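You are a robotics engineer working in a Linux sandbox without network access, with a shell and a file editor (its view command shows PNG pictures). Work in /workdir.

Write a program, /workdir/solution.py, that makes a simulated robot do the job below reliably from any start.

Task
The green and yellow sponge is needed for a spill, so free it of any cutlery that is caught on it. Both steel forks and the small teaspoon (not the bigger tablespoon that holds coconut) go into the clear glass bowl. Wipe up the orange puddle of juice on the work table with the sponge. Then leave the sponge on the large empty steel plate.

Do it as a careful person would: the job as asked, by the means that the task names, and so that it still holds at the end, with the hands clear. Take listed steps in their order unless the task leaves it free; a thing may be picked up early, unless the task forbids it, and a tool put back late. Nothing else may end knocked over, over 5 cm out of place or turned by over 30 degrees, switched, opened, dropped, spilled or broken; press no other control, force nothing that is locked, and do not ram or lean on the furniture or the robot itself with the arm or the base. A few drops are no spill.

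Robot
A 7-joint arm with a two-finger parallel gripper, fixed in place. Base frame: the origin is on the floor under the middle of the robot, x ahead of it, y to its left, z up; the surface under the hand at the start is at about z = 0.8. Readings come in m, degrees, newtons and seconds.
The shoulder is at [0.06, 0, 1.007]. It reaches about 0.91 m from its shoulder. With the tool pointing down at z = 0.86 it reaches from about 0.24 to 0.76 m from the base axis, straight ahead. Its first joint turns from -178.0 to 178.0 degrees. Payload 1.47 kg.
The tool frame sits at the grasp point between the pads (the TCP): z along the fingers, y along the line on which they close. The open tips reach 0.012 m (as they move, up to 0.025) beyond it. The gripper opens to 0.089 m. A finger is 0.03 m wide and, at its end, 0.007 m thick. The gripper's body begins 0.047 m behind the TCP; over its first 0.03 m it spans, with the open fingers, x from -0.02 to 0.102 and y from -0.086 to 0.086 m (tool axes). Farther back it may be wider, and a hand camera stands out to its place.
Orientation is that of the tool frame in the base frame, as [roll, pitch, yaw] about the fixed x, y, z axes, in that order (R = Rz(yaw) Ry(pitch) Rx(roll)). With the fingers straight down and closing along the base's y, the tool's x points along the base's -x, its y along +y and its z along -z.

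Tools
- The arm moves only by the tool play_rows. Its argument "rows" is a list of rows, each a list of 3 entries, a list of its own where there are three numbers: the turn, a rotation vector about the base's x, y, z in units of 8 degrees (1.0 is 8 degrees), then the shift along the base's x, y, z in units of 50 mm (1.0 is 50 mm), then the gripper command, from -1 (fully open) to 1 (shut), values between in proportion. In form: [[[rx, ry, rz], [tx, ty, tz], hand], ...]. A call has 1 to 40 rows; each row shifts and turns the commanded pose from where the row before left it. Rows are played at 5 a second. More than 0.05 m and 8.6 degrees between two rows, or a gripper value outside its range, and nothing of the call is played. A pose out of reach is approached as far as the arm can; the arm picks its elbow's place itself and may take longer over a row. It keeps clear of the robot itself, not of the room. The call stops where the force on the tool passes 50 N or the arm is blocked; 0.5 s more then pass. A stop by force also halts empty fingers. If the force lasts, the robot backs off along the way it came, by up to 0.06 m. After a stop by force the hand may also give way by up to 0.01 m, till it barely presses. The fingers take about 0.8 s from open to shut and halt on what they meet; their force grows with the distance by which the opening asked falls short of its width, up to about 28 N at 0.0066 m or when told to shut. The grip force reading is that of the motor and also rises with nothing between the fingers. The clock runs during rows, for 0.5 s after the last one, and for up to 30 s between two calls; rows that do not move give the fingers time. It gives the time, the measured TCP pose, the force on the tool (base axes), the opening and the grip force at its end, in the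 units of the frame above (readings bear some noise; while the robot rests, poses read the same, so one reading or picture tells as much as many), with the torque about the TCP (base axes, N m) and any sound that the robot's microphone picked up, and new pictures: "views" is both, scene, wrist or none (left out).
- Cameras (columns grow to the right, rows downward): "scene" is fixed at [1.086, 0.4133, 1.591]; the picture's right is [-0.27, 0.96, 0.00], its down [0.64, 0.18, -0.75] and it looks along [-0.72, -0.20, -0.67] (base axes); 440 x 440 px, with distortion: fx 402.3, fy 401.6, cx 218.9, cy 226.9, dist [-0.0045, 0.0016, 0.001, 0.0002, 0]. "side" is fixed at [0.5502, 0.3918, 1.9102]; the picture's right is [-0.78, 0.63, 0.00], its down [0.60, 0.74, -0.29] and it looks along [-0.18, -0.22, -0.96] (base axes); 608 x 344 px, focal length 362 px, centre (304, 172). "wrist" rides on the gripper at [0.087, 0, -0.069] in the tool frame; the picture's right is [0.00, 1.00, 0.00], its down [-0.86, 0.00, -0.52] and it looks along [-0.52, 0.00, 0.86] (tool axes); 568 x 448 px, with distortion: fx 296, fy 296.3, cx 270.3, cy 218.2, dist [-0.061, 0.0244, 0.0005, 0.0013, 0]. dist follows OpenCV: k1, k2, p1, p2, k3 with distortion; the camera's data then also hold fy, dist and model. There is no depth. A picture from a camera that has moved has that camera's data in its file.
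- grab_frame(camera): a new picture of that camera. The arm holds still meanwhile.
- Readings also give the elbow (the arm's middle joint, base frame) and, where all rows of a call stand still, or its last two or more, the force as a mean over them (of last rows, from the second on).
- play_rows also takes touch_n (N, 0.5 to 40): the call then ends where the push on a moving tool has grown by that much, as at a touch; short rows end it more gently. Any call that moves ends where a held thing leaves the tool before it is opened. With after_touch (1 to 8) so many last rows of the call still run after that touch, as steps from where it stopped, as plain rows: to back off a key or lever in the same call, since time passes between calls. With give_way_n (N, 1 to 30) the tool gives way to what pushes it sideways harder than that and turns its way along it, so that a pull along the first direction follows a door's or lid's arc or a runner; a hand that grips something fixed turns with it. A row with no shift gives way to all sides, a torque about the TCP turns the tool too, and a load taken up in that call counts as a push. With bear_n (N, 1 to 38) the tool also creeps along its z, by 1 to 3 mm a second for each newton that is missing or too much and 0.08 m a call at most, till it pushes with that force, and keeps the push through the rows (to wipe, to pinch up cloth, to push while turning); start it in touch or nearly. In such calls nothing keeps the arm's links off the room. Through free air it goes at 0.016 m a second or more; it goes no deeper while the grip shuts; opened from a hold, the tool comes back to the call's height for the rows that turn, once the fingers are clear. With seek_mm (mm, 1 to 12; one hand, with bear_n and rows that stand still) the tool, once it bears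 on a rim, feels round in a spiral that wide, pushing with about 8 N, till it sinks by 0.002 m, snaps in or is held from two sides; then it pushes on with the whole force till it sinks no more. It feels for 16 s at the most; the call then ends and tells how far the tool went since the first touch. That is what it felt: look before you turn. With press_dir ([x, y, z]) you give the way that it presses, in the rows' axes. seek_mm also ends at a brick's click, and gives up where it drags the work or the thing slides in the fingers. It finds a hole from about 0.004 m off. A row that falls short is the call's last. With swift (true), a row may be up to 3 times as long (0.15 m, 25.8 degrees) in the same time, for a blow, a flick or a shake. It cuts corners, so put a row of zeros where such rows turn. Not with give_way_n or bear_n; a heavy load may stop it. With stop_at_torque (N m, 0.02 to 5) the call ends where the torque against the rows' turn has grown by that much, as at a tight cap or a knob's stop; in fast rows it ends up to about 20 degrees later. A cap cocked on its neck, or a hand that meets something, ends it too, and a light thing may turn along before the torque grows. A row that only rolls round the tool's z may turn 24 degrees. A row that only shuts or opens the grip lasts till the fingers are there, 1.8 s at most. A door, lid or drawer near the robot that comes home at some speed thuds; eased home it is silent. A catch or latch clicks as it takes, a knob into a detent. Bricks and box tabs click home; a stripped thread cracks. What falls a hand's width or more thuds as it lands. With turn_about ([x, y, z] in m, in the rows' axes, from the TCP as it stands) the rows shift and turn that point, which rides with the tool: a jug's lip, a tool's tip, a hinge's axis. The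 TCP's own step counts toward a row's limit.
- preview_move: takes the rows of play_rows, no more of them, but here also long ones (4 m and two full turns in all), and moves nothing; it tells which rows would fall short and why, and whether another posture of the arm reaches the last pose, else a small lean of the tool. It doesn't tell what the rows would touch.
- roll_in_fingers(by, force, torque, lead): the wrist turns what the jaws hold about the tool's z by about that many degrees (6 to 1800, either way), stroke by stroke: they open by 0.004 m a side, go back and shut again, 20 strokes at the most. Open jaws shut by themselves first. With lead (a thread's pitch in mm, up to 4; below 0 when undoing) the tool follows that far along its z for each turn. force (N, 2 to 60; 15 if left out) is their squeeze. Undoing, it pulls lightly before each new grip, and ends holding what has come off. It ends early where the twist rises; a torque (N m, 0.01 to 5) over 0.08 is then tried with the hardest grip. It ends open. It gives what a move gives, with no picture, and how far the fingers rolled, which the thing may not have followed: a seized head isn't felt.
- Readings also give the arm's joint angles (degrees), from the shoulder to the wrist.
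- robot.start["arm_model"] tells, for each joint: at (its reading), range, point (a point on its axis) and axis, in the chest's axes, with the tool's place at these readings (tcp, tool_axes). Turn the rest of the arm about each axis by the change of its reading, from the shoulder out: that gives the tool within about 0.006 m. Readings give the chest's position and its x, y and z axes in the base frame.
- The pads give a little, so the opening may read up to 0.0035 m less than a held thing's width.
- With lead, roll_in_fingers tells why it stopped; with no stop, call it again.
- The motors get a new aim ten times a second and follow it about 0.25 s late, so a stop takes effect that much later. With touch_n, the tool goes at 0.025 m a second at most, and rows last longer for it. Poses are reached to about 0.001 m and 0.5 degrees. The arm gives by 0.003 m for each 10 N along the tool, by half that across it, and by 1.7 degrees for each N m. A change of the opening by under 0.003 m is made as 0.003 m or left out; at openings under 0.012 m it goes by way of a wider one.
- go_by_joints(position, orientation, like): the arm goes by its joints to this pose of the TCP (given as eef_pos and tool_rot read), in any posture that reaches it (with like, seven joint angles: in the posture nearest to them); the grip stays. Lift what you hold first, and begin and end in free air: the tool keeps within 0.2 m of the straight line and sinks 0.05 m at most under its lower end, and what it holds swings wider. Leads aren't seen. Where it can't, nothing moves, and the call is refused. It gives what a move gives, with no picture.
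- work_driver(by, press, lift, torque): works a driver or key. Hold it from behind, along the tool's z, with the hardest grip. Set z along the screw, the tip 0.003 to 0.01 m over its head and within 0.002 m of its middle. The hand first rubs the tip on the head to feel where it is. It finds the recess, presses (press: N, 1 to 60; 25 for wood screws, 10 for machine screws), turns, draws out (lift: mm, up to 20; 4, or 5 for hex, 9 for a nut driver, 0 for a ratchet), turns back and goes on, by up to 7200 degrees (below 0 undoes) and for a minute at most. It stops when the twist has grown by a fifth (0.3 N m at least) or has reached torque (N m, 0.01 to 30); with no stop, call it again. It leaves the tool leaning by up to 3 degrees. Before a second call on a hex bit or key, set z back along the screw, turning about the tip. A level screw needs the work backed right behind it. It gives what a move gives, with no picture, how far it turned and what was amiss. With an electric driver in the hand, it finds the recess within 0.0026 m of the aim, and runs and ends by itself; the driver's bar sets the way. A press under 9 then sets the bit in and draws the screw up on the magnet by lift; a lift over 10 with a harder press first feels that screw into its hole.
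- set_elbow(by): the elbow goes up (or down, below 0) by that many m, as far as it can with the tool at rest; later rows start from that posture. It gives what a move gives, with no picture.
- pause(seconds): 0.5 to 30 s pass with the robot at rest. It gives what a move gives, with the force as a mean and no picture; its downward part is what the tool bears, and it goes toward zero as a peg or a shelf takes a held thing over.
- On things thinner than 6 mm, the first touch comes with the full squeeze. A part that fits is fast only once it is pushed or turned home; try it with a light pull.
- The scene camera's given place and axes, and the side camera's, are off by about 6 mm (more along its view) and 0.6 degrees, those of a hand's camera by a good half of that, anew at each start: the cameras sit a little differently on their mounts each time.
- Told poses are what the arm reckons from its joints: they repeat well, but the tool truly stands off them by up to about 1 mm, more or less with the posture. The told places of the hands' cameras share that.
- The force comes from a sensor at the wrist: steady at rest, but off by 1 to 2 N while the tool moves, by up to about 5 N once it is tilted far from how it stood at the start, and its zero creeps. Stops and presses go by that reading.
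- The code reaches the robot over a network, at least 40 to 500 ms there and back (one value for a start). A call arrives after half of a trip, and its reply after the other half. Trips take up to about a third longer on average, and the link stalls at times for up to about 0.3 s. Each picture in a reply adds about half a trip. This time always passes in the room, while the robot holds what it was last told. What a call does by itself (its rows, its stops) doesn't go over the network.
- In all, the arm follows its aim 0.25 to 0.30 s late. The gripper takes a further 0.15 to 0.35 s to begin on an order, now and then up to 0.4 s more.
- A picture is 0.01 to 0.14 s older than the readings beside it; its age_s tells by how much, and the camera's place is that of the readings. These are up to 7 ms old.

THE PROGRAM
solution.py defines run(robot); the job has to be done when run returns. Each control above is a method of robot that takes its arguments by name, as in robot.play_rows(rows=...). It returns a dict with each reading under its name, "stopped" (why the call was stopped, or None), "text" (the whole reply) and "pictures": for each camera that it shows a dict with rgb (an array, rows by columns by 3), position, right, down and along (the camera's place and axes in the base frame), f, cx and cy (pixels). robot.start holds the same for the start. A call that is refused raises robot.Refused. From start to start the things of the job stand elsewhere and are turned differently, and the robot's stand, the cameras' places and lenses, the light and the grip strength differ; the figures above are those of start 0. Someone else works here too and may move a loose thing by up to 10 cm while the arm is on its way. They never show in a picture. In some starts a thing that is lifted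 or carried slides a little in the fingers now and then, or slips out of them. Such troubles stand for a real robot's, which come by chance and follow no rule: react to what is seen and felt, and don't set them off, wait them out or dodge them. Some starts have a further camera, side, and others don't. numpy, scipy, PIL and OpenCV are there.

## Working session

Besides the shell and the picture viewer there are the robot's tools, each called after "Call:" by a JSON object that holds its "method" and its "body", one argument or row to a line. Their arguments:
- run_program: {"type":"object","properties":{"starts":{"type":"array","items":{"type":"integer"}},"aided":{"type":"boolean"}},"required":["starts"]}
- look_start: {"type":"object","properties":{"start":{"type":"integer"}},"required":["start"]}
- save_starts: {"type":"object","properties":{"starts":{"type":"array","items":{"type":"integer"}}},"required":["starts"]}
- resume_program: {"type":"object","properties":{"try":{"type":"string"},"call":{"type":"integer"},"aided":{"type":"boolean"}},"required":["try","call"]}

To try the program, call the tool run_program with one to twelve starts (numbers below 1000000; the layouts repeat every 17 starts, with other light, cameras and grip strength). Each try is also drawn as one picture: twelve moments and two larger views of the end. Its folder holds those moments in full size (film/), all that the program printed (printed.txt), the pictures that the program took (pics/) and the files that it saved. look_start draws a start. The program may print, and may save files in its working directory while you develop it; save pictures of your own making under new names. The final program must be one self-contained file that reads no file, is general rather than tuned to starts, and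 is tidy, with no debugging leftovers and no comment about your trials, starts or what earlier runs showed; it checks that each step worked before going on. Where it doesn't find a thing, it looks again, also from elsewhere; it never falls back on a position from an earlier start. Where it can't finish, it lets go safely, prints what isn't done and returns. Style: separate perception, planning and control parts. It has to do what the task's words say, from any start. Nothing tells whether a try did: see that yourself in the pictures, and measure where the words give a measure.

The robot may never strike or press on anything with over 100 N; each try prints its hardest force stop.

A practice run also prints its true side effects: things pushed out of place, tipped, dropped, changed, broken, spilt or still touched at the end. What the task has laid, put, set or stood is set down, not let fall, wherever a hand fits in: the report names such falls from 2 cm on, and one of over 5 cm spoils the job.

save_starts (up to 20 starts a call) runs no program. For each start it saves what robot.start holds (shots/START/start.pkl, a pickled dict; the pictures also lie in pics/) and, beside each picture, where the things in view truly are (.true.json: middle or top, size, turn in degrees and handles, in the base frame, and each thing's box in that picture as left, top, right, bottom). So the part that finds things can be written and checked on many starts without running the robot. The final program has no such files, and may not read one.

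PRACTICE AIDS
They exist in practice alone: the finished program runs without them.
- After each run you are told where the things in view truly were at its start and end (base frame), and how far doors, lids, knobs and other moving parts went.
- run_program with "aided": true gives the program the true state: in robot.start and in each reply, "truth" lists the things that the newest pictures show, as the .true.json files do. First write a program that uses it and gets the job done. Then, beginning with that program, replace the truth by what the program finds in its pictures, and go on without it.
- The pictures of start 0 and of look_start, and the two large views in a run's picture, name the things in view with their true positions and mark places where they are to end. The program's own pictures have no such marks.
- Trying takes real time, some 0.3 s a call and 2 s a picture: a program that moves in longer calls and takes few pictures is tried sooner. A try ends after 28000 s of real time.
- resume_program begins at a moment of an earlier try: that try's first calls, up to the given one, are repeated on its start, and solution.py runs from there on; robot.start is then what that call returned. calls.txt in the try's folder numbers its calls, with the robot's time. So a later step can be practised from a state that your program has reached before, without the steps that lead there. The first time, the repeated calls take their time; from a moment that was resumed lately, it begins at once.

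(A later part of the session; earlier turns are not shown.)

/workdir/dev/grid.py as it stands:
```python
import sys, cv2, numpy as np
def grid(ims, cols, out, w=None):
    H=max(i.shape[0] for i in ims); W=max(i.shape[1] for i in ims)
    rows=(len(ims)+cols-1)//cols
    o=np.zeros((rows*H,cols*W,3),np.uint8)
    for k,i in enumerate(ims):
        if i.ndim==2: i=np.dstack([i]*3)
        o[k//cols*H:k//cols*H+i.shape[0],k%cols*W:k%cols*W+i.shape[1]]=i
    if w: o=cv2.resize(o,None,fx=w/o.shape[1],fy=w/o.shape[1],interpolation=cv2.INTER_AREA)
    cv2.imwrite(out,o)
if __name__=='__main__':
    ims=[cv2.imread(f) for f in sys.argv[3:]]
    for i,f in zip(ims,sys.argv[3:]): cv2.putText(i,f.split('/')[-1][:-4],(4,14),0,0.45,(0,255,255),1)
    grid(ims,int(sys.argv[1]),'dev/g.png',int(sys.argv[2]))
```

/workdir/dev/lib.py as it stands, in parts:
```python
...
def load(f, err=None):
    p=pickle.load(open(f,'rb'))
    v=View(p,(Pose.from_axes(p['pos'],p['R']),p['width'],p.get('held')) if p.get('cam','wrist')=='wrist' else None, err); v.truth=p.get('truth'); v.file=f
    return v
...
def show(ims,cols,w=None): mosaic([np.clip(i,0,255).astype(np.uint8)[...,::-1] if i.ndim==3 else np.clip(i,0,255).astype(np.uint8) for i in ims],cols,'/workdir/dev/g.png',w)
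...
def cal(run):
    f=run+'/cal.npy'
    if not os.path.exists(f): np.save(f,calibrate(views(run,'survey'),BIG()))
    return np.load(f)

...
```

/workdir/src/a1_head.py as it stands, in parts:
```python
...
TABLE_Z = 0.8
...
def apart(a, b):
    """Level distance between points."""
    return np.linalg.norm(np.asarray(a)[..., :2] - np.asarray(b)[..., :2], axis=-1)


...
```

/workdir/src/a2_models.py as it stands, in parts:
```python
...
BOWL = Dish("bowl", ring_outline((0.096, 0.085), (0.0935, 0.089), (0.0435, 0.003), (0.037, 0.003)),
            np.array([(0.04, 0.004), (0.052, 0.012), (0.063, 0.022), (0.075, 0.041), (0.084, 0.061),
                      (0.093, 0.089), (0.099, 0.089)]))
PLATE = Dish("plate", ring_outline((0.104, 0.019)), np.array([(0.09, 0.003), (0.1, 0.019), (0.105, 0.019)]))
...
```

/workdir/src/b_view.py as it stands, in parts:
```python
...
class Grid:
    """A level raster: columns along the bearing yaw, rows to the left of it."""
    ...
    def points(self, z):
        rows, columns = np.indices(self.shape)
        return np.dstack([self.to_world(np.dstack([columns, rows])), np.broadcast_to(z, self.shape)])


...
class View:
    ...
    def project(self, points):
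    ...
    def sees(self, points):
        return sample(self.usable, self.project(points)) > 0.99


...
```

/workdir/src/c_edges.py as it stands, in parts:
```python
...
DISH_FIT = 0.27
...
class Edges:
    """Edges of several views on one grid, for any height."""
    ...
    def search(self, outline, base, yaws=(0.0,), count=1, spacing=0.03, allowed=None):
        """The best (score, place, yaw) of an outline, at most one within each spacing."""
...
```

Call:
{"method": "run_program", "body": {
  "starts": [2013,2014,2015,2016,2017,3100,3101,3102,3103,3104,3105,3106]
}}

```text
start 2013: the program ran to its end; ended at 370 s after 150 calls; force stops 0; side effects: none; picture: runs/029_start2013/film.png
truly, at the start (base frame, m): fork middle [0.393, -0.023, 0.838], turned -90.0 degrees; glass mixing bowl middle [0.408, -0.423, 0.844], turned 157.0 degrees; teaspoon middle [0.355, -0.026, 0.838], turned -90.0 degrees; fork middle [0.561, 0.075, 0.811], turned -159.0 degrees; sponge middle [0.37, -0.02, 0.816]; draining plate middle [0.549, 0.282, 0.809], turned 105.0 degrees; lid latch middle [0.653, -0.115, 0.904], slid to 0.0 (shut 0.0, open 0.009); grinder jar middle [0.652, -0.188, 0.856], turned -90.0 degrees
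truly, at the end (base frame, m): fork middle [0.409, -0.462, 0.858], turned 89.0 degrees; glass mixing bowl middle [0.408, -0.423, 0.844], turned 157.0 degrees; teaspoon middle [0.428, -0.416, 0.834], turned 172.0 degrees; fork middle [0.428, -0.386, 0.865], turned -148.0 degrees; sponge middle [0.544, 0.282, 0.82]; draining plate middle [0.549, 0.282, 0.809], turned 105.0 degrees; kitchen scale tare button middle [0.517, 0.455, 0.819], slid to -0.0 (shut 0.0, open 0.002); pulse button middle [0.74, 0.231, 0.874], slid to -0.0 (shut 0.0, open 0.004); speed dial middle [0.735, 0.285, 0.868], turned to 0.0 degrees (shut 0.0, open 135.0); kitchen scale middle [0.6, 0.515, 0.809], turned -87.0 degrees; drive coupler middle [0.84, 0.27, 0.954], turned to -0.0 degrees (shut 0.0, open 360.0); grinder jar lid middle [0.75, 0.1, 0.823], turned -90.0 degrees; mixer grinder middle [0.838, 0.27, 0.876], turned -90.0 degrees; lid latch middle [0.653, -0.115, 0.904], slid to 0.0 (shut 0.0, open 0.009)
truly, parts that move: lid latch slides from 0 (shut) to 9 (open) mm: 0 at the start, 0 to 0 on the way, 0 at the end; jar spindle turns from 0 (shut) to 360 (open) degrees: -0 at the start, -0 to -0 on the way, -0 at the end; pulse button slides from 0 (shut) to 4 (open) mm: -0 at the start, -0 to -0 on the way, -0 at the end; drive coupler turns from 0 (shut) to 360 (open) degrees: -0 at the start, -0 to -0 on the way, -0 at the end; speed dial turns from 0 (shut) to 135 (open) degrees: 0 at the start, 0 to 0 on the way, 0 at the end; kitchen scale tare button slides from 0 (shut) to 2 (open) mm: -0 at the start, -0 to -0 on the way, -0 at the end

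start 2014: the program ran to its end; ended at 363 s after 149 calls; force stops 0; side effects: none; picture: runs/029_start2014/film.png
truly, at the start (base frame, m): fork middle [0.393, -0.023, 0.838], turned -90.0 degrees; glass mixing bowl middle [0.322, -0.306, 0.844], turned -19.0 degrees; teaspoon middle [0.355, -0.026, 0.838], turned -90.0 degrees; fork middle [0.696, -0.027, 0.811], turned 160.0 degrees; sponge middle [0.37, -0.02, 0.816]; draining plate middle [0.543, 0.276, 0.809], turned 164.0 degrees; lid latch middle [0.653, -0.115, 0.904], slid to 0.0 (shut 0.0, open 0.009)
truly, at the end (base frame, m): fork middle [0.338, -0.341, 0.858], turned 112.0 degrees; glass mixing bowl middle [0.322, -0.306, 0.844], turned -19.0 degrees; teaspoon middle [0.312, -0.282, 0.837], turned -104.0 degrees; fork middle [0.344, -0.292, 0.867], turned -169.0 degrees; sponge middle [0.54, 0.278, 0.82]; draining plate middle [0.543, 0.276, 0.809], turned 164.0 degrees; kitchen scale tare button middle [0.517, 0.455, 0.819], slid to -0.0 (shut 0.0, open 0.002); pulse button middle [0.74, 0.231, 0.874], slid to -0.0 (shut 0.0, open 0.004); speed dial middle [0.735, 0.285, 0.868], turned to 0.0 degrees (shut 0.0, open 135.0); grinder jar lid middle [0.75, 0.1, 0.823], turned -90.0 degrees; kitchen scale middle [0.6, 0.515, 0.809], turned -87.0 degrees; drive coupler middle [0.84, 0.27, 0.954], turned to -0.0 degrees (shut 0.0, open 360.0); mixer grinder middle [0.838, 0.27, 0.876], turned -90.0 degrees; lid latch middle [0.653, -0.115, 0.904], slid to 0.0 (shut 0.0, open 0.009)
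truly, parts that move: lid latch slides from 0 (shut) to 9 (open) mm: 0 at the start, 0 to 0 on the way, 0 at the end; kitchen scale tare button slides from 0 (shut) to 2 (open) mm: -0 at the start, -0 to -0 on the way, -0 at the end; speed dial turns from 0 (shut) to 135 (open) degrees: 0 at the start, 0 to 0 on the way, 0 at the end; pulse button slides from 0 (shut) to 4 (open) mm: -0 at the start, -0 to -0 on the way, -0 at the end; drive coupler turns from 0 (shut) to 360 (open) degrees: -0 at the start, -0 to -0 on the way, -0 at the end; jar spindle turns from 0 (shut) to 360 (open) degrees: -0 at the start, -0 to -0 on the way, -0 at the end

start 2015: the program ran to its end; ended at 309 s after 147 calls; force stops 0; side effects: none; picture: runs/029_start2015/film.png
truly, at the start (base frame, m): fork middle [0.393, 0.027, 0.838], turned -90.0 degrees; glass mixing bowl middle [0.286, -0.41, 0.844], turned 90.0 degrees; teaspoon middle [0.355, 0.024, 0.838], turned -90.0 degrees; fork middle [0.47, -0.157, 0.811], turned 126.0 degrees; sponge middle [0.37, 0.03, 0.816]; draining plate middle [0.53, 0.282, 0.809], turned -85.0 degrees; pulse button middle [0.74, 0.281, 0.874], slid to -0.0 (shut 0.0, open 0.004); kitchen scale tare button middle [0.517, 0.505, 0.819], slid to -0.0 (shut 0.0, open 0.002); speed dial middle [0.735, 0.335, 0.868], turned to 0.0 degrees (shut 0.0, open 135.0)
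truly, at the end (base frame, m): fork middle [0.305, -0.444, 0.858], turned 120.0 degrees; glass mixing bowl middle [0.286, -0.41, 0.844], turned 90.0 degrees; teaspoon middle [0.303, -0.411, 0.834], turned -180.0 degrees; fork middle [0.328, -0.406, 0.862], turned 163.0 degrees; sponge middle [0.528, 0.282, 0.82]; draining plate middle [0.53, 0.282, 0.809], turned -85.0 degrees; pulse button middle [0.74, 0.281, 0.874], slid to -0.0 (shut 0.0, open 0.004); speed dial middle [0.735, 0.335, 0.868], turned to 0.0 degrees (shut 0.0, open 135.0); kitchen scale tare button middle [0.517, 0.505, 0.819], slid to -0.0 (shut 0.0, open 0.002); grinder jar lid middle [0.75, 0.15, 0.823], turned -90.0 degrees; lid latch middle [0.653, -0.065, 0.904], slid to 0.0 (shut 0.0, open 0.009); kitchen scale middle [0.6, 0.565, 0.809], turned -87.0 degrees; mixer grinder middle [0.838, 0.32, 0.876], turned -90.0 degrees
truly, parts that move: pulse button slides from 0 (shut) to 4 (open) mm: -0 at the start, -0 to -0 on the way, -0 at the end; kitchen scale tare button slides from 0 (shut) to 2 (open) mm: -0 at the start, -0 to -0 on the way, -0 at the end; speed dial turns from 0 (shut) to 135 (open) degrees: 0 at the start, 0 to 0 on the way, 0 at the end; lid latch slides from 0 (shut) to 9 (open) mm: 0 at the start, 0 to 0 on the way, 0 at the end; drive coupler turns from 0 (shut) to 360 (open) degrees: -0 at the start, -0 to -0 on the way, -0 at the end; jar spindle turns from 0 (shut) to 360 (open) degrees: -0 at the start, -0 to -0 on the way, -0 at the end

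start 2016: the program ran to its end; ended at 374 s after 165 calls; force stops 0; side effects: none; picture: runs/029_start2016/film.png
truly, at the start (base frame, m): fork middle [0.393, -0.023, 0.838], turned -90.0 degrees; glass mixing bowl middle [0.305, -0.284, 0.844], turned -24.0 degrees; teaspoon middle [0.355, -0.026, 0.838], turned -90.0 degrees; fork middle [0.509, -0.016, 0.811], turned -114.0 degrees; sponge middle [0.37, -0.02, 0.816]; draining plate middle [0.527, 0.223, 0.809], turned 91.0 degrees; lid latch middle [0.653, -0.115, 0.904], slid to 0.0 (shut 0.0, open 0.009); grinder jar middle [0.652, -0.188, 0.856], turned -90.0 degrees; jar spindle middle [0.652, -0.211, 0.831], turned to -0.0 degrees (shut 0.0, open 360.0); coconut slice middle [0.624, -0.328, 0.806], turned -101.0 degrees; coconut slice middle [0.629, -0.339, 0.811], turned -102.0 degrees
truly, at the end (base frame, m): fork middle [0.339, -0.265, 0.859], turned -149.0 degrees; glass mixing bowl middle [0.305, -0.284, 0.844], turned -24.0 degrees; teaspoon middle [0.321, -0.291, 0.834], turned 156.0 degrees; fork middle [0.34, -0.31, 0.862], turned 166.0 degrees; sponge middle [0.525, 0.22, 0.82]; draining plate middle [0.527, 0.223, 0.809], turned 91.0 degrees; kitchen scale tare button middle [0.517, 0.455, 0.819], slid to -0.0 (shut 0.0, open 0.002); lid latch middle [0.653, -0.115, 0.904], slid to 0.0 (shut 0.0, open 0.009); grinder jar lid middle [0.75, 0.1, 0.823], turned -90.0 degrees; kitchen scale middle [0.6, 0.515, 0.809], turned -87.0 degrees; mixer grinder middle [0.838, 0.27, 0.876], turned -90.0 degrees
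truly, parts that move: lid latch slides from 0 (shut) to 9 (open) mm: 0 at the start, 0 to 0 on the way, 0 at the end; jar spindle turns from 0 (shut) to 360 (open) degrees: -0 at the start, -0 to -0 on the way, -0 at the end; pulse button slides from 0 (shut) to 4 (open) mm: -0 at the start, -0 to -0 on the way, -0 at the end; speed dial turns from 0 (shut) to 135 (open) degrees: 0 at the start, 0 to 0 on the way, 0 at the end; drive coupler turns from 0 (shut) to 360 (open) degrees: -0 at the start, -0 to -0 on the way, -0 at the end; kitchen scale tare button slides from 0 (shut) to 2 (open) mm: -0 at the start, -0 to -0 on the way, -0 at the end

start 2017: the program ran to its end; ended at 338 s after 144 calls; force stops 0; side effects: none; picture: runs/029_start2017/film.png
truly, at the start (base frame, m): fork middle [0.329, 0.297, 0.838], turned -45.0 degrees; glass mixing bowl middle [0.621, 0.054, 0.844], turned 176.0 degrees; teaspoon middle [0.305, 0.268, 0.838], turned -45.0 degrees; fork middle [0.495, 0.447, 0.811], turned 30.0 degrees; sponge middle [0.311, 0.283, 0.816]; draining plate middle [0.202, 0.605, 0.809], turned -134.0 degrees; lid latch middle [0.578, 0.416, 0.904], slid to 0.0 (shut 0.0, open 0.009); grinder jar middle [0.63, 0.364, 0.856], turned -45.0 degrees; jar spindle middle [0.646, 0.347, 0.831], turned to -0.0 degrees (shut 0.0, open 360.0)
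truly, at the end (base frame, m): fork middle [0.659, 0.06, 0.859], turned -174.0 degrees; glass mixing bowl middle [0.62, 0.053, 0.844], turned 176.0 degrees; teaspoon middle [0.602, 0.064, 0.834], turned -55.0 degrees; fork middle [0.626, 0.08, 0.865], turned -111.0 degrees; sponge middle [0.202, 0.604, 0.82]; draining plate middle [0.202, 0.605, 0.809], turned -134.0 degrees; kitchen scale tare button middle [0.079, 0.723, 0.819], slid to -0.0 (shut 0.0, open 0.002); pulse button middle [0.395, 0.722, 0.874], slid to -0.0 (shut 0.0, open 0.004); speed dial middle [0.354, 0.757, 0.868], turned to 0.0 degrees (shut 0.0, open 135.0); kitchen scale middle [0.095, 0.824, 0.809], turned -42.0 degrees; grinder jar lid middle [0.495, 0.636, 0.823], turned -45.0 degrees; drive coupler middle [0.438, 0.82, 0.954], turned to -0.0 degrees (shut 0.0, open 360.0); lid latch middle [0.578, 0.416, 0.904], slid to 0.0 (shut 0.0, open 0.009); mixer grinder middle [0.437, 0.819, 0.876], turned -45.0 degrees
truly, parts that move: lid latch slides from 0 (shut) to 9 (open) mm: 0 at the start, 0 to 0 on the way, 0 at the end; jar spindle turns from 0 (shut) to 360 (open) degrees: -0 at the start, -0 to -0 on the way, -0 at the end; pulse button slides from 0 (shut) to 4 (open) mm: -0 at the start, -0 to -0 on the way, -0 at the end; speed dial turns from 0 (shut) to 135 (open) degrees: 0 at the start, 0 to 0 on the way, 0 at the end; drive coupler turns from 0 (shut) to 360 (open) degrees: -0 at the start, -0 to -0 on the way, -0 at the end; kitchen scale tare button slides from 0 (shut) to 2 (open) mm: -0 at the start, -0 to -0 on the way, -0 at the end

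start 3100: the program ran to its end; ended at 371 s after 159 calls; force stops 0; side effects: none; picture: runs/029_start3100/film.png
truly, at the start (base frame, m): fork middle [0.364, 0.333, 0.838], turned -45.0 degrees; glass mixing bowl middle [0.651, 0.071, 0.844], turned -145.0 degrees; teaspoon middle [0.34, 0.303, 0.838], turned -45.0 degrees; fork middle [0.635, 0.289, 0.811], turned -47.0 degrees; sponge middle [0.347, 0.318, 0.816]; draining plate middle [0.404, 0.511, 0.809], turned -138.0 degrees; lid latch middle [0.614, 0.451, 0.904], slid to 0.0 (shut 0.0, open 0.009); grinder jar middle [0.665, 0.399, 0.856], turned -45.0 degrees; jar spindle middle [0.681, 0.383, 0.831], turned to -0.0 degrees (shut 0.0, open 360.0)
truly, at the end (base frame, m): fork middle [0.689, 0.064, 0.858], turned 167.0 degrees; glass mixing bowl middle [0.65, 0.071, 0.844], turned -145.0 degrees; teaspoon middle [0.64, 0.089, 0.834], turned -85.0 degrees; fork middle [0.657, 0.099, 0.864], turned -108.0 degrees; sponge middle [0.402, 0.509, 0.82]; draining plate middle [0.404, 0.511, 0.809], turned -138.0 degrees; lid latch middle [0.614, 0.451, 0.904], slid to 0.0 (shut 0.0, open 0.009); grinder jar middle [0.665, 0.399, 0.856], turned -45.0 degrees; grinder jar lid middle [0.53, 0.672, 0.823], turned -45.0 degrees; pulse button middle [0.43, 0.758, 0.874], slid to -0.0 (shut 0.0, open 0.004); jar spindle middle [0.681, 0.383, 0.831], turned to -0.0 degrees (shut 0.0, open 360.0); speed dial middle [0.389, 0.792, 0.868], turned to 0.0 degrees (shut 0.0, open 135.0)
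truly, parts that move: lid latch slides from 0 (shut) to 9 (open) mm: 0 at the start, 0 to 0 on the way, 0 at the end; jar spindle turns from 0 (shut) to 360 (open) degrees: -0 at the start, -0 to -0 on the way, -0 at the end; pulse button slides from 0 (shut) to 4 (open) mm: -0 at the start, -0 to -0 on the way, -0 at the end; speed dial turns from 0 (shut) to 135 (open) degrees: 0 at the start, 0 to 0 on the way, 0 at the end; kitchen scale tare button slides from 0 (shut) to 2 (open) mm: -0 at the start, -0 to -0 on the way, -0 at the end

start 3101: the program ran to its end; ended at 631 s after 311 calls; force stops 0; side effects: none; picture: runs/029_start3101/film.png
truly, at the start (base frame, m): fork middle [0.393, -0.022, 0.838], turned -90.0 degrees; glass mixing bowl middle [0.408, -0.423, 0.844], turned 157.0 degrees; teaspoon middle [0.355, -0.026, 0.838], turned -90.0 degrees; fork middle [0.561, 0.075, 0.811], turned -159.0 degrees; sponge middle [0.37, -0.02, 0.816]; draining plate middle [0.549, 0.282, 0.809], turned 105.0 degrees
truly, at the end (base frame, m): fork middle [0.436, -0.45, 0.858], turned 131.0 degrees; glass mixing bowl middle [0.408, -0.423, 0.844], turned 157.0 degrees; teaspoon middle [0.392, -0.404, 0.837], turned -82.0 degrees; fork middle [0.421, -0.393, 0.868], turned -147.0 degrees; sponge middle [0.543, 0.282, 0.82]; draining plate middle [0.549, 0.282, 0.809], turned 105.0 degrees; kitchen scale tare button middle [0.517, 0.456, 0.819], slid to -0.0 (shut 0.0, open 0.002); pulse button middle [0.74, 0.231, 0.874], slid to -0.0 (shut 0.0, open 0.004); speed dial middle [0.735, 0.285, 0.868], turned to 0.0 degrees (shut 0.0, open 135.0); grinder jar lid middle [0.75, 0.1, 0.823], turned -90.0 degrees; kitchen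 scale middle [0.6, 0.515, 0.809], turned -87.0 degrees; mixer grinder middle [0.838, 0.27, 0.876], turned -90.0 degrees; lid latch middle [0.653, -0.115, 0.904], slid to 0.0 (shut 0.0, open 0.009)
truly, parts that move: jar spindle turns from 0 (shut) to 360 (open) degrees: -0 at the start, -0 to -0 on the way, -0 at the end; lid latch slides from 0 (shut) to 9 (open) mm: 0 at the start, 0 to 0 on the way, 0 at the end; pulse button slides from 0 (shut) to 4 (open) mm: -0 at the start, -0 to -0 on the way, -0 at the end; speed dial turns from 0 (shut) to 135 (open) degrees: 0 at the start, 0 to 0 on the way, 0 at the end; kitchen scale tare button slides from 0 (shut) to 2 (open) mm: -0 at the start, -0 to -0 on the way, -0 at the end; drive coupler turns from 0 (shut) to 360 (open) degrees: -0 at the start, -0 to -0 on the way, -0 at the end
setback t=344 pic40: the sponge does not go down on the plate
setback t=445 pic54: the sponge does not go down on the plate
setback t=546 pic68: the sponge does not go down on the plate

start 3102: the program ran to its end; ended at 356 s after 149 calls; force stops 0; side effects: none; picture: runs/029_start3102/film.png
truly, at the start (base frame, m): fork middle [0.393, -0.023, 0.838], turned -90.0 degrees; glass mixing bowl middle [0.322, -0.306, 0.844], turned -19.0 degrees; teaspoon middle [0.355, -0.026, 0.838], turned -90.0 degrees; fork middle [0.696, -0.027, 0.811], turned 160.0 degrees; sponge middle [0.37, -0.02, 0.816]; draining plate middle [0.543, 0.276, 0.809], turned 164.0 degrees; lid latch middle [0.653, -0.115, 0.904], slid to 0.0 (shut 0.0, open 0.009)
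truly, at the end (base frame, m): fork middle [0.356, -0.324, 0.859], turned 151.0 degrees; glass mixing bowl middle [0.322, -0.306, 0.844], turned -19.0 degrees; teaspoon middle [0.301, -0.288, 0.837], turned -80.0 degrees; fork middle [0.332, -0.274, 0.869], turned -149.0 degrees; sponge middle [0.543, 0.277, 0.82]; draining plate middle [0.543, 0.276, 0.809], turned 164.0 degrees; kitchen scale tare button middle [0.517, 0.455, 0.819], slid to -0.0 (shut 0.0, open 0.002); pulse button middle [0.74, 0.231, 0.874], slid to -0.0 (shut 0.0, open 0.004); speed dial middle [0.735, 0.285, 0.868], turned to 0.0 degrees (shut 0.0, open 135.0); grinder jar lid middle [0.75, 0.1, 0.823], turned -90.0 degrees; kitchen scale middle [0.6, 0.515, 0.809], turned -87.0 degrees; drive coupler middle [0.84, 0.27, 0.954], turned to -0.0 degrees (shut 0.0, open 360.0); mixer grinder middle [0.838, 0.27, 0.876], turned -90.0 degrees; lid latch middle [0.653, -0.115, 0.904], slid to 0.0 (shut 0.0, open 0.009)
truly, parts that move: lid latch slides from 0 (shut) to 9 (open) mm: 0 at the start, 0 to 0 on the way, 0 at the end; kitchen scale tare button slides from 0 (shut) to 2 (open) mm: -0 at the start, -0 to -0 on the way, -0 at the end; speed dial turns from 0 (shut) to 135 (open) degrees: 0 at the start, 0 to 0 on the way, 0 at the end; pulse button slides from 0 (shut) to 4 (open) mm: -0 at the start, -0 to -0 on the way, -0 at the end; drive coupler turns from 0 (shut) to 360 (open) degrees: -0 at the start, -0 to -0 on the way, -0 at the end; jar spindle turns from 0 (shut) to 360 (open) degrees: -0 at the start, -0 to -0 on the way, -0 at the end

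start 3103: the program ran to its end; ended at 342 s after 146 calls; force stops 0; side effects: none; picture: runs/029_start3103/film.png
truly, at the start (base frame, m): fork middle [0.393, 0.027, 0.838], turned -90.0 degrees; glass mixing bowl middle [0.286, -0.41, 0.844], turned 90.0 degrees; teaspoon middle [0.355, 0.024, 0.838], turned -90.0 degrees; fork middle [0.47, -0.157, 0.811], turned 126.0 degrees; sponge middle [0.37, 0.03, 0.816]; draining plate middle [0.53, 0.282, 0.809], turned -85.0 degrees; pulse button middle [0.74, 0.281, 0.874], slid to -0.0 (shut 0.0, open 0.004); speed dial middle [0.735, 0.335, 0.868], turned to 0.0 degrees (shut 0.0, open 135.0); kitchen scale tare button middle [0.517, 0.505, 0.819], slid to -0.0 (shut 0.0, open 0.002); drive coupler middle [0.84, 0.32, 0.954], turned to -0.0 degrees (shut 0.0, open 360.0)
truly, at the end (base frame, m): fork middle [0.314, -0.436, 0.858], turned 139.0 degrees; glass mixing bowl middle [0.286, -0.41, 0.844], turned 90.0 degrees; teaspoon middle [0.297, -0.393, 0.835], turned -146.0 degrees; fork middle [0.26, -0.435, 0.865], turned 77.0 degrees; sponge middle [0.526, 0.279, 0.82]; draining plate middle [0.53, 0.282, 0.809], turned -85.0 degrees; speed dial middle [0.735, 0.335, 0.868], turned to 0.0 degrees (shut 0.0, open 135.0); kitchen scale tare button middle [0.517, 0.505, 0.819], slid to -0.0 (shut 0.0, open 0.002); grinder jar lid middle [0.75, 0.15, 0.823], turned -90.0 degrees; lid latch middle [0.653, -0.065, 0.904], slid to 0.0 (shut 0.0, open 0.009); kitchen scale middle [0.6, 0.565, 0.809], turned -87.0 degrees; mixer grinder middle [0.838, 0.32, 0.876], turned -90.0 degrees
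truly, parts that move: pulse button slides from 0 (shut) to 4 (open) mm: -0 at the start, -0 to -0 on the way, -0 at the end; speed dial turns from 0 (shut) to 135 (open) degrees: 0 at the start, 0 to 0 on the way, 0 at the end; kitchen scale tare button slides from 0 (shut) to 2 (open) mm: -0 at the start, -0 to -0 on the way, -0 at the end; drive coupler turns from 0 (shut) to 360 (open) degrees: -0 at the start, -0 to -0 on the way, -0 at the end; lid latch slides from 0 (shut) to 9 (open) mm: 0 at the start, 0 to 0 on the way, 0 at the end; jar spindle turns from 0 (shut) to 360 (open) degrees: -0 at the start, -0 to -0 on the way, -0 at the end

start 3104: the program ran to its end; ended at 376 s after 165 calls; force stops 0; side effects: none; picture: runs/029_start3104/film.png
truly, at the start (base frame, m): fork middle [0.393, -0.023, 0.838], turned -90.0 degrees; glass mixing bowl middle [0.305, -0.284, 0.844], turned -24.0 degrees; teaspoon middle [0.355, -0.026, 0.838], turned -90.0 degrees; fork middle [0.509, -0.016, 0.811], turned -114.0 degrees; sponge middle [0.37, -0.02, 0.816]; draining plate middle [0.527, 0.223, 0.809], turned 91.0 degrees; lid latch middle [0.653, -0.115, 0.904], slid to 0.0 (shut 0.0, open 0.009); grinder jar middle [0.652, -0.188, 0.856], turned -90.0 degrees; jar spindle middle [0.652, -0.211, 0.831], turned to -0.0 degrees (shut 0.0, open 360.0); coconut slice middle [0.624, -0.328, 0.806], turned -101.0 degrees; coconut slice middle [0.629, -0.339, 0.811], turned -102.0 degrees; coconut slice middle [0.64, -0.34, 0.808], turned -101.0 degrees
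truly, at the end (base frame, m): fork middle [0.305, -0.323, 0.858], turned 90.0 degrees; glass mixing bowl middle [0.305, -0.284, 0.844], turned -24.0 degrees; teaspoon middle [0.325, -0.282, 0.836], turned 156.0 degrees; fork middle [0.298, -0.243, 0.863], turned -109.0 degrees; sponge middle [0.527, 0.223, 0.82]; draining plate middle [0.527, 0.223, 0.809], turned 91.0 degrees; pulse button middle [0.74, 0.231, 0.874], slid to -0.0 (shut 0.0, open 0.004); speed dial middle [0.735, 0.285, 0.868], turned to 0.0 degrees (shut 0.0, open 135.0); kitchen scale tare button middle [0.517, 0.455, 0.819], slid to -0.0 (shut 0.0, open 0.002); lid latch middle [0.653, -0.115, 0.904], slid to 0.0 (shut 0.0, open 0.009); grinder jar lid middle [0.75, 0.1, 0.823], turned -90.0 degrees; drive coupler middle [0.84, 0.27, 0.954], turned to -0.0 degrees (shut 0.0, open 360.0); kitchen scale middle [0.6, 0.515, 0.809], turned -87.0 degrees; mixer grinder middle [0.838, 0.27, 0.876], turned -90.0 degrees
truly, parts that move: lid latch slides from 0 (shut) to 9 (open) mm: 0 at the start, 0 to 0 on the way, 0 at the end; jar spindle turns from 0 (shut) to 360 (open) degrees: -0 at the start, -0 to -0 on the way, -0 at the end; pulse button slides from 0 (shut) to 4 (open) mm: -0 at the start, -0 to -0 on the way, -0 at the end; drive coupler turns from 0 (shut) to 360 (open) degrees: -0 at the start, -0 to -0 on the way, -0 at the end; speed dial turns from 0 (shut) to 135 (open) degrees: 0 at the start, 0 to 0 on the way, 0 at the end; kitchen scale tare button slides from 0 (shut) to 2 (open) mm: -0 at the start, -0 to -0 on the way, -0 at the end
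setback t=196 pic23: the fork has been moved

start 3105: the program ran to its end; ended at 450 s after 183 calls; force stops 0; side effects: none; picture: runs/029_start3105/film.png
truly, at the start (base frame, m): fork middle [0.329, 0.297, 0.838], turned -45.0 degrees; glass mixing bowl middle [0.621, 0.054, 0.844], turned 176.0 degrees; teaspoon middle [0.304, 0.268, 0.838], turned -45.0 degrees; fork middle [0.495, 0.447, 0.811], turned 30.0 degrees; sponge middle [0.311, 0.283, 0.816]; draining plate middle [0.201, 0.605, 0.809], turned -134.0 degrees; lid latch middle [0.578, 0.416, 0.904], slid to 0.0 (shut 0.0, open 0.009)
truly, at the end (base frame, m): fork middle [0.661, 0.05, 0.859], turned 168.0 degrees; glass mixing bowl middle [0.621, 0.054, 0.844], turned 176.0 degrees; teaspoon middle [0.602, 0.065, 0.835], turned -57.0 degrees; fork middle [0.629, 0.08, 0.865], turned -116.0 degrees; sponge middle [0.202, 0.602, 0.82]; draining plate middle [0.201, 0.605, 0.809], turned -134.0 degrees; kitchen scale tare button middle [0.078, 0.723, 0.819], slid to -0.0 (shut 0.0, open 0.002); pulse button middle [0.395, 0.722, 0.874], slid to -0.0 (shut 0.0, open 0.004); speed dial middle [0.353, 0.757, 0.868], turned to 0.0 degrees (shut 0.0, open 135.0); kitchen scale middle [0.095, 0.824, 0.809], turned -42.0 degrees; grinder jar lid middle [0.495, 0.637, 0.823], turned -45.0 degrees; drive coupler middle [0.438, 0.82, 0.954], turned to -0.0 degrees (shut 0.0, open 360.0); lid latch middle [0.578, 0.416, 0.904], slid to 0.0 (shut 0.0, open 0.009); mixer grinder middle [0.437, 0.819, 0.876], turned -45.0 degrees
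truly, parts that move: lid latch slides from 0 (shut) to 9 (open) mm: 0 at the start, 0 to 0 on the way, 0 at the end; jar spindle turns from 0 (shut) to 360 (open) degrees: -0 at the start, -0 to -0 on the way, -0 at the end; speed dial turns from 0 (shut) to 135 (open) degrees: 0 at the start, 0 to 0 on the way, 0 at the end; drive coupler turns from 0 (shut) to 360 (open) degrees: -0 at the start, -0 to -0 on the way, -0 at the end; kitchen scale tare button slides from 0 (shut) to 2 (open) mm: -0 at the start, -0 to -0 on the way, -0 at the end; pulse button slides from 0 (shut) to 4 (open) mm: -0 at the start, -0 to -0 on the way, -0 at the end
setback t=197 pic23: the fork has been moved

start 3106: the program ran to its end; ended at 334 s after 151 calls; force stops 0; side effects: none; picture: runs/029_start3106/film.png
truly, at the start (base frame, m): fork middle [0.329, 0.297, 0.838], turned -45.0 degrees; glass mixing bowl middle [0.629, -0.039, 0.844], turned -71.0 degrees; teaspoon middle [0.305, 0.268, 0.838], turned -45.0 degrees; fork middle [0.432, 0.448, 0.811], turned 119.0 degrees; sponge middle [0.311, 0.283, 0.816]; draining plate middle [0.276, 0.669, 0.809], turned -44.0 degrees; kitchen scale tare button middle [0.079, 0.723, 0.819], slid to -0.0 (shut 0.0, open 0.002)
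truly, at the end (base frame, m): fork middle [0.666, -0.027, 0.859], turned -162.0 degrees; glass mixing bowl middle [0.629, -0.039, 0.844], turned -71.0 degrees; teaspoon middle [0.6, -0.041, 0.838], turned -37.0 degrees; fork middle [0.606, -0.069, 0.862], turned 75.0 degrees; sponge middle [0.27, 0.651, 0.82]; draining plate middle [0.276, 0.669, 0.809], turned -44.0 degrees; pulse button middle [0.395, 0.722, 0.874], slid to -0.0 (shut 0.0, open 0.004); speed dial middle [0.354, 0.757, 0.868], turned to 0.0 degrees (shut 0.0, open 135.0); kitchen scale tare button middle [0.079, 0.723, 0.819], slid to -0.0 (shut 0.0, open 0.002); drive coupler middle [0.438, 0.82, 0.954], turned to -0.0 degrees (shut 0.0, open 360.0); grinder jar lid middle [0.495, 0.636, 0.823], turned -45.0 degrees; mixer grinder middle [0.437, 0.819, 0.876], turned -45.0 degrees; kitchen scale middle [0.095, 0.824, 0.809], turned -42.0 degrees; lid latch middle [0.578, 0.416, 0.904], slid to 0.0 (shut 0.0, open 0.009)
truly, parts that move: kitchen scale tare button slides from 0 (shut) to 2 (open) mm: -0 at the start, -0 to -0 on the way, -0 at the end; pulse button slides from 0 (shut) to 4 (open) mm: -0 at the start, -0 to -0 on the way, -0 at the end; speed dial turns from 0 (shut) to 135 (open) degrees: 0 at the start, 0 to 0 on the way, 0 at the end; drive coupler turns from 0 (shut) to 360 (open) degrees: -0 at the start, -0 to -0 on the way, -0 at the end; lid latch slides from 0 (shut) to 9 (open) mm: 0 at the start, 0 to 0 on the way, 0 at the end; jar spindle turns from 0 (shut) to 360 (open) degrees: -0 at the start, -0 to -0 on the way, -0 at the end
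```

```bash
cd /workdir; awk '$1>=292 && $1<=372' runs/029_start3101/log.txt | grep -v "find_sponge\|take_post" | sed 's/Pose//g; s/, /,/g' | cut -c1-150 | head -50; tail -14 runs/029_start3101/log.txt | cut -c1-150; python3 dev/t36.py 029_start3101 31 42 2>&1 | tail -1; cat dev/t36.py
```

```text
 304.2 rub  ([0.316,0.2,0.834] h102 p-0 r0) F[1.0,-3.6,5.5] w0.0464 g7.3
 309.2    pic 32 wipejuice 
 309.2 left_in [] 
 309.2 first_in_reach ([0.543,0.283,0.84] h30 p0 r0) 
 309.2 carry 21 [11,11,11,11,11,11] ([0.543,0.283,0.907] h30 p0 r0)
 315.8    pic 33 dishshift 
 315.8 dish_shift [0.004,0.0,0.0] 
 315.8 go_over ([0.547,0.283,0.84] h30 p0 r0) 
 321.3 feel_down True ([0.547,0.283,0.843] h30 p0 r0) F[-0.6,-0.3,1.3] w0.0461 g6.7 goal z 0.825
 321.3    pic 34 dishshift 
 321.3 dish_shift None 
 321.3 first_in_reach ([0.547,0.283,0.84] h30 p0 r0) 
 321.3 carry 3 [11] ([0.547,0.283,0.907] h30 p0 r0)
 323.6    pic 35 dishshift 
 323.6 dish_shift [0.0,0.0,0.0] 
 323.6 go_over ([0.547,0.283,0.84] h30 p0 r0) 
 329.1 feel_down True ([0.546,0.284,0.843] h30 p0 r0) F[-0.6,-0.2,1.5] w0.0461 g6.5 goal z 0.825
 329.1    pic 36 dishshift 
 329.1 dish_shift None 
 329.1 first_in_reach ([0.547,0.283,0.84] h30 p0 r0) 
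 329.1 carry 3 [11] ([0.547,0.283,0.907] h30 p0 r0)
 331.6    pic 37 dishshift 
 331.6 dish_shift [0.0,0.0,0.0] 
 331.6 go_over ([0.547,0.283,0.84] h30 p0 r0) 
 336.9 feel_down True ([0.547,0.283,0.844] h30 p-0 r-0) F[-0.4,-0.2,1.3] w0.0461 g6.6 goal z 0.825
 336.9    pic 38 dishshift 
 336.9 dish_shift None 
 336.9 first_in_reach ([0.547,0.283,0.84] h30 p0 r0) 
 336.9 carry 3 [11] ([0.547,0.283,0.907] h30 p0 r0)
 339.3    pic 39 dishshift 
 339.3 dish_shift [0.0,0.0,0.0] 
 339.3 go_over ([0.547,0.283,0.84] h30 p0 r0) 
 344.5 feel_down True ([0.547,0.283,0.844] h30 p0 r0) F[-0.5,-0.3,1.2] w0.0461 g6.0 goal z 0.825
 344.5    pic 40 dishshift 
 344.5 dish_shift None 
 344.5 SETBACK the sponge does not go down on the plate ([0.547,0.283,0.844] h30 p0 r0) F[-0.5,-0.3,1.2] w0.0461 g6.0
 361.7 feel_down True ([0.372,-0.023,0.839] h-92 p0 r1) F[-0.2,0.1,1.6] w0.0461 g6.7 goal z 0.820
 363.3 grip  ([0.371,-0.023,0.838] h-92 p0 r1) F[-0.1,-0.1,0.1] w0.0889 g0.1
 368.5    pic 41 lookaround 
 616.0 dish_shift None 
 616.0 first_in_reach Pose([0.549, 0.286, 0.84] h30 p0 r0) 
 616.0 carry 3 [11] Pose([0.549, 0.286, 0.907] h30 p0 r0)
 618.4    pic 77 dishshift 
 618.4 dish_shift [-0.002, -0.002, 0.0] 
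 618.4 go_over Pose([0.547, 0.284, 0.84] h30 p0 r0) 
 623.8 feel_down True Pose([0.547, 0.284, 0.845] h30 p0 r0) F[-0.2, -0.1, 1.7] w0.0464 g6.2 goal z 0.825
 623.8    pic 78 dishshift 
 623.8 dish_shift [0.002, 0.0, 0.0] 
 625.7 grip  Pose([0.547, 0.283, 0.844] h30 p0 r0) F[-0.2, 0.3, 0.2] w0.0803 g0.0
 630.7    pic 79 parksponge 
 630.7 find_sponge Sponge([0.543, 0.283, 0.832] 32 1.00) 
 630.7 note  [[0.411, -0.422, 0.8] [0.546, 0.282, 0.8]] [] [tablespoon(0.43 [0.624, -0.393, 0.8] 78 o0)] [0.352, 0.151, 0.8]
 630.7 END cpu 103.284458192 lowest elbow [1.124, 475.1]
FileNotFoundError: [Errno 2] No such file or directory: '029_start3101/calls.txt'
exec(open('/workdir/dev/lib.py').read())
run=sys.argv[1]; a,b=int(sys.argv[2]),int(sys.argv[3]); T=times(run)
ns=picnums(run)[a:b]
show([lab(pic(run,n).rgb,'%d %ds'%(n,T.get(n,0))) for n in ns],6,1800)
```

```bash
cd /workdir; cat > dev/t56.py <<'EOF'
exec(open('/workdir/dev/lib.py').read())
ims=[]; rows=[]
for r in sorted(glob.glob('/workdir/runs/02[489]_*')):
    fs=[f for f in sorted(glob.glob(r+'/p*_dishshift.pkl'))]
    out={'bowl':[], 'plate':[]}
    txt=open(r+'/log.txt').read()
    import re
    m=re.findall(r'note  \[(\[[^]]*\]) (\[[^]]*\])\]',txt)[-1]; D={BOWL:np.array(eval(m[0])),PLATE:np.array(eval(m[1]))}
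    for f in fs:
        v=load(f,cal(r)); p=v.tool[0].place
        dish=min(D,key=lambda d:apart(D[d],p))
        if dish is BOWL and not 'b' in sys.argv: continue
        old=D[dish]; e=Edges([v],Grid(old,(0.5,0.5),0.002))
        score,place,_=e.search(dish.outline,TABLE_Z,allowed=apart(e.grid.points(TABLE_Z),old)<0.14)[0]
        seen=v.sees(place+dish.outline.points).mean()
        out[dish.name].append('%.2f/%.2f/%d%s'%(score,seen,apart(place,old)*1000,'' if score>DISH_FIT*max(seen,.5) else '!'))
        if r.endswith('3101') and dish is PLATE and len(ims)<2:
            im=v.rgb.copy()
            for c in v.project(old+dish.outline.points): cv2.circle(im,tuple(c.round().astype(int)),2,(255,0,0),-1)
            ims+=[im*(0.6+0.4*v.usable[...,None])]
    print(r[-4:],*out['plate'][:4],'|',*out['bowl'])
show(ims,2,1100)
EOF
python3 dev/t56.py b
```

```text
1701 0.40/0.56/2 0.42/0.61/2 | 0.23/0.29/4 0.21/0.22/4 0.44/0.51/4 0.36/0.38/4 0.25/0.28/2 0.26/0.31/0
1702 0.41/0.61/2 0.46/0.64/4 | 0.21/0.27/2 0.22/0.27/2 0.47/0.61/1 0.30/0.35/1 0.39/0.48/0 0.35/0.39/0
1705 0.37/0.58/4 0.26/0.47/2 | 0.23/0.29/0 0.19/0.21/0 0.47/0.54/0 0.32/0.35/2 0.36/0.44/0 0.34/0.37/0
1706 0.42/0.56/4 0.20/0.36/2 | 0.24/0.29/2 0.18/0.19/2 0.52/0.64/0 0.28/0.29/0 0.28/0.36/2 0.26/0.34/0
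1708 0.40/0.56/4 0.41/0.69/4 | 0.24/0.28/1 0.25/0.24/1 0.53/0.66/1 0.32/0.35/1 0.36/0.47/0 0.32/0.38/0
1709 0.39/0.61/6 0.27/0.58/6 | 0.23/0.30/4 0.22/0.22/4 0.46/0.54/4 0.38/0.39/4 0.33/0.49/0 0.30/0.37/1
1711 0.48/0.67/4 0.42/0.61/4 | 0.26/0.30/1 0.23/0.25/1 0.56/0.67/0 0.39/0.44/0 0.39/0.47/1 0.33/0.42/0
1712 0.25/0.53/0 0.24/0.28/2 | 0.21/0.29/2 0.20/0.22/4 0.41/0.53/2 0.28/0.32/2 0.36/0.44/0 0.33/0.35/0
2001 0.35/0.56/2 0.26/0.53/2 | 0.25/0.31/2 0.23/0.27/2 0.46/0.65/2 0.38/0.44/1 0.42/0.53/2 0.32/0.40/2
2002 0.46/0.67/4 0.48/0.67/4 | 0.25/0.31/1 0.22/0.26/1 0.47/0.61/4 0.33/0.41/6 0.37/0.51/0 0.31/0.38/0
2003 0.39/0.61/4 0.34/0.67/4 | 0.26/0.30/0 0.25/0.25/0 0.57/0.67/2 0.33/0.36/2 0.38/0.46/0 0.27/0.36/0
2004 0.37/0.56/6 0.30/0.50/6 | 0.24/0.30/2 0.19/0.26/4 0.43/0.56/4 0.35/0.39/4 0.37/0.47/0 0.26/0.35/0
2005 0.32/0.61/6 0.50/0.67/4 | 0.21/0.28/7 0.22/0.25/6 0.49/0.67/2 0.29/0.38/2 0.37/0.46/2 0.33/0.36/0
2006 0.37/0.58/4 0.34/0.42/4 | 0.23/0.31/4 0.18/0.22/4 0.42/0.54/4 0.32/0.35/4 0.31/0.49/1 0.24/0.35/0
2007 0.37/0.67/2 0.39/0.64/5 | 0.21/0.28/3 0.21/0.28/3 0.42/0.59/1 0.31/0.37/0 0.26/0.32/1 0.37/0.42/1
2008 0.45/0.69/0 0.58/0.72/2 | 0.21/0.31/4 0.21/0.27/4 0.47/0.60/2 0.39/0.42/2 0.37/0.50/2 0.37/0.41/0
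2009 0.34/0.56/2 0.45/0.61/4 | 0.22/0.28/4 0.21/0.22/4 0.46/0.60/2 0.28/0.33/2 0.36/0.40/2 0.29/0.34/2
2010 0.43/0.58/4 0.49/0.56/2 | 0.24/0.31/4 0.20/0.24/4 0.39/0.50/4 0.32/0.37/4 0.37/0.51/0 0.28/0.38/2
2011 0.45/0.61/4 0.51/0.64/4 | 0.23/0.28/4 0.23/0.26/5 0.51/0.64/2 0.37/0.40/2 0.34/0.48/0 0.40/0.43/0
2012 0.45/0.64/5 0.46/0.67/2 | 0.24/0.29/1 0.22/0.24/1 0.43/0.54/4 0.32/0.37/4 0.29/0.36/1 0.35/0.44/0
2013 0.43/0.61/6 0.23/0.44/4 | 0.23/0.30/4 0.21/0.21/4 0.50/0.65/2 0.27/0.31/2 0.39/0.49/0 0.33/0.37/0
2014 0.37/0.58/4 0.45/0.64/4 | 0.22/0.29/2 0.20/0.23/1 0.44/0.51/0 0.35/0.38/1 0.33/0.45/0 0.34/0.38/0
2015 0.27/0.58/4 0.31/0.58/4 | 0.25/0.31/0 0.25/0.26/2 0.50/0.60/1 0.35/0.40/1 0.38/0.49/0 0.32/0.38/0
2016 0.43/0.61/6 0.38/0.67/6 | 0.22/0.28/2 0.23/0.28/2 0.54/0.65/1 0.40/0.44/1 0.41/0.49/2 0.32/0.38/2
2017 0.36/0.58/4 0.31/0.64/4 | 0.19/0.28/2 0.21/0.24/2 0.41/0.53/2 0.30/0.35/4 0.30/0.38/0 0.33/0.38/0
3100 0.45/0.56/5 0.30/0.50/4 | 0.23/0.33/0 0.25/0.28/4 0.41/0.55/2 0.33/0.38/2 0.24/0.32/2 0.30/0.31/0
3101 0.32/0.58/4 0.13/0.67/8! 0.40/0.64/6 0.11/0.67/6! | 0.24/0.26/1 0.24/0.24/1 0.44/0.52/1 0.37/0.40/4 0.40/0.51/1 0.37/0.41/0
3102 0.36/0.56/4 0.43/0.64/4 | 0.23/0.28/0 0.22/0.26/1 0.44/0.49/1 0.38/0.39/1 0.37/0.47/0 0.35/0.36/0
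3103 0.36/0.58/4 0.17/0.67/4! | 0.25/0.28/4 0.23/0.23/6 0.58/0.65/6 0.40/0.44/6 0.40/0.49/2 0.35/0.38/0
3104 0.33/0.61/4 0.30/0.67/4 | 0.22/0.29/5 0.21/0.24/5 0.56/0.68/2 0.34/0.38/2 0.38/0.47/1 0.35/0.38/1
3105 0.49/0.67/6 0.58/0.72/6 | 0.27/0.33/4 0.24/0.27/4 0.46/0.60/2 0.40/0.42/4 0.40/0.51/0 0.35/0.46/0
3106 0.29/0.53/2 0.21/0.31/4 | 0.20/0.28/5 0.19/0.25/4 0.40/0.53/4 0.30/0.35/4 0.38/0.49/0 0.28/0.36/0
```

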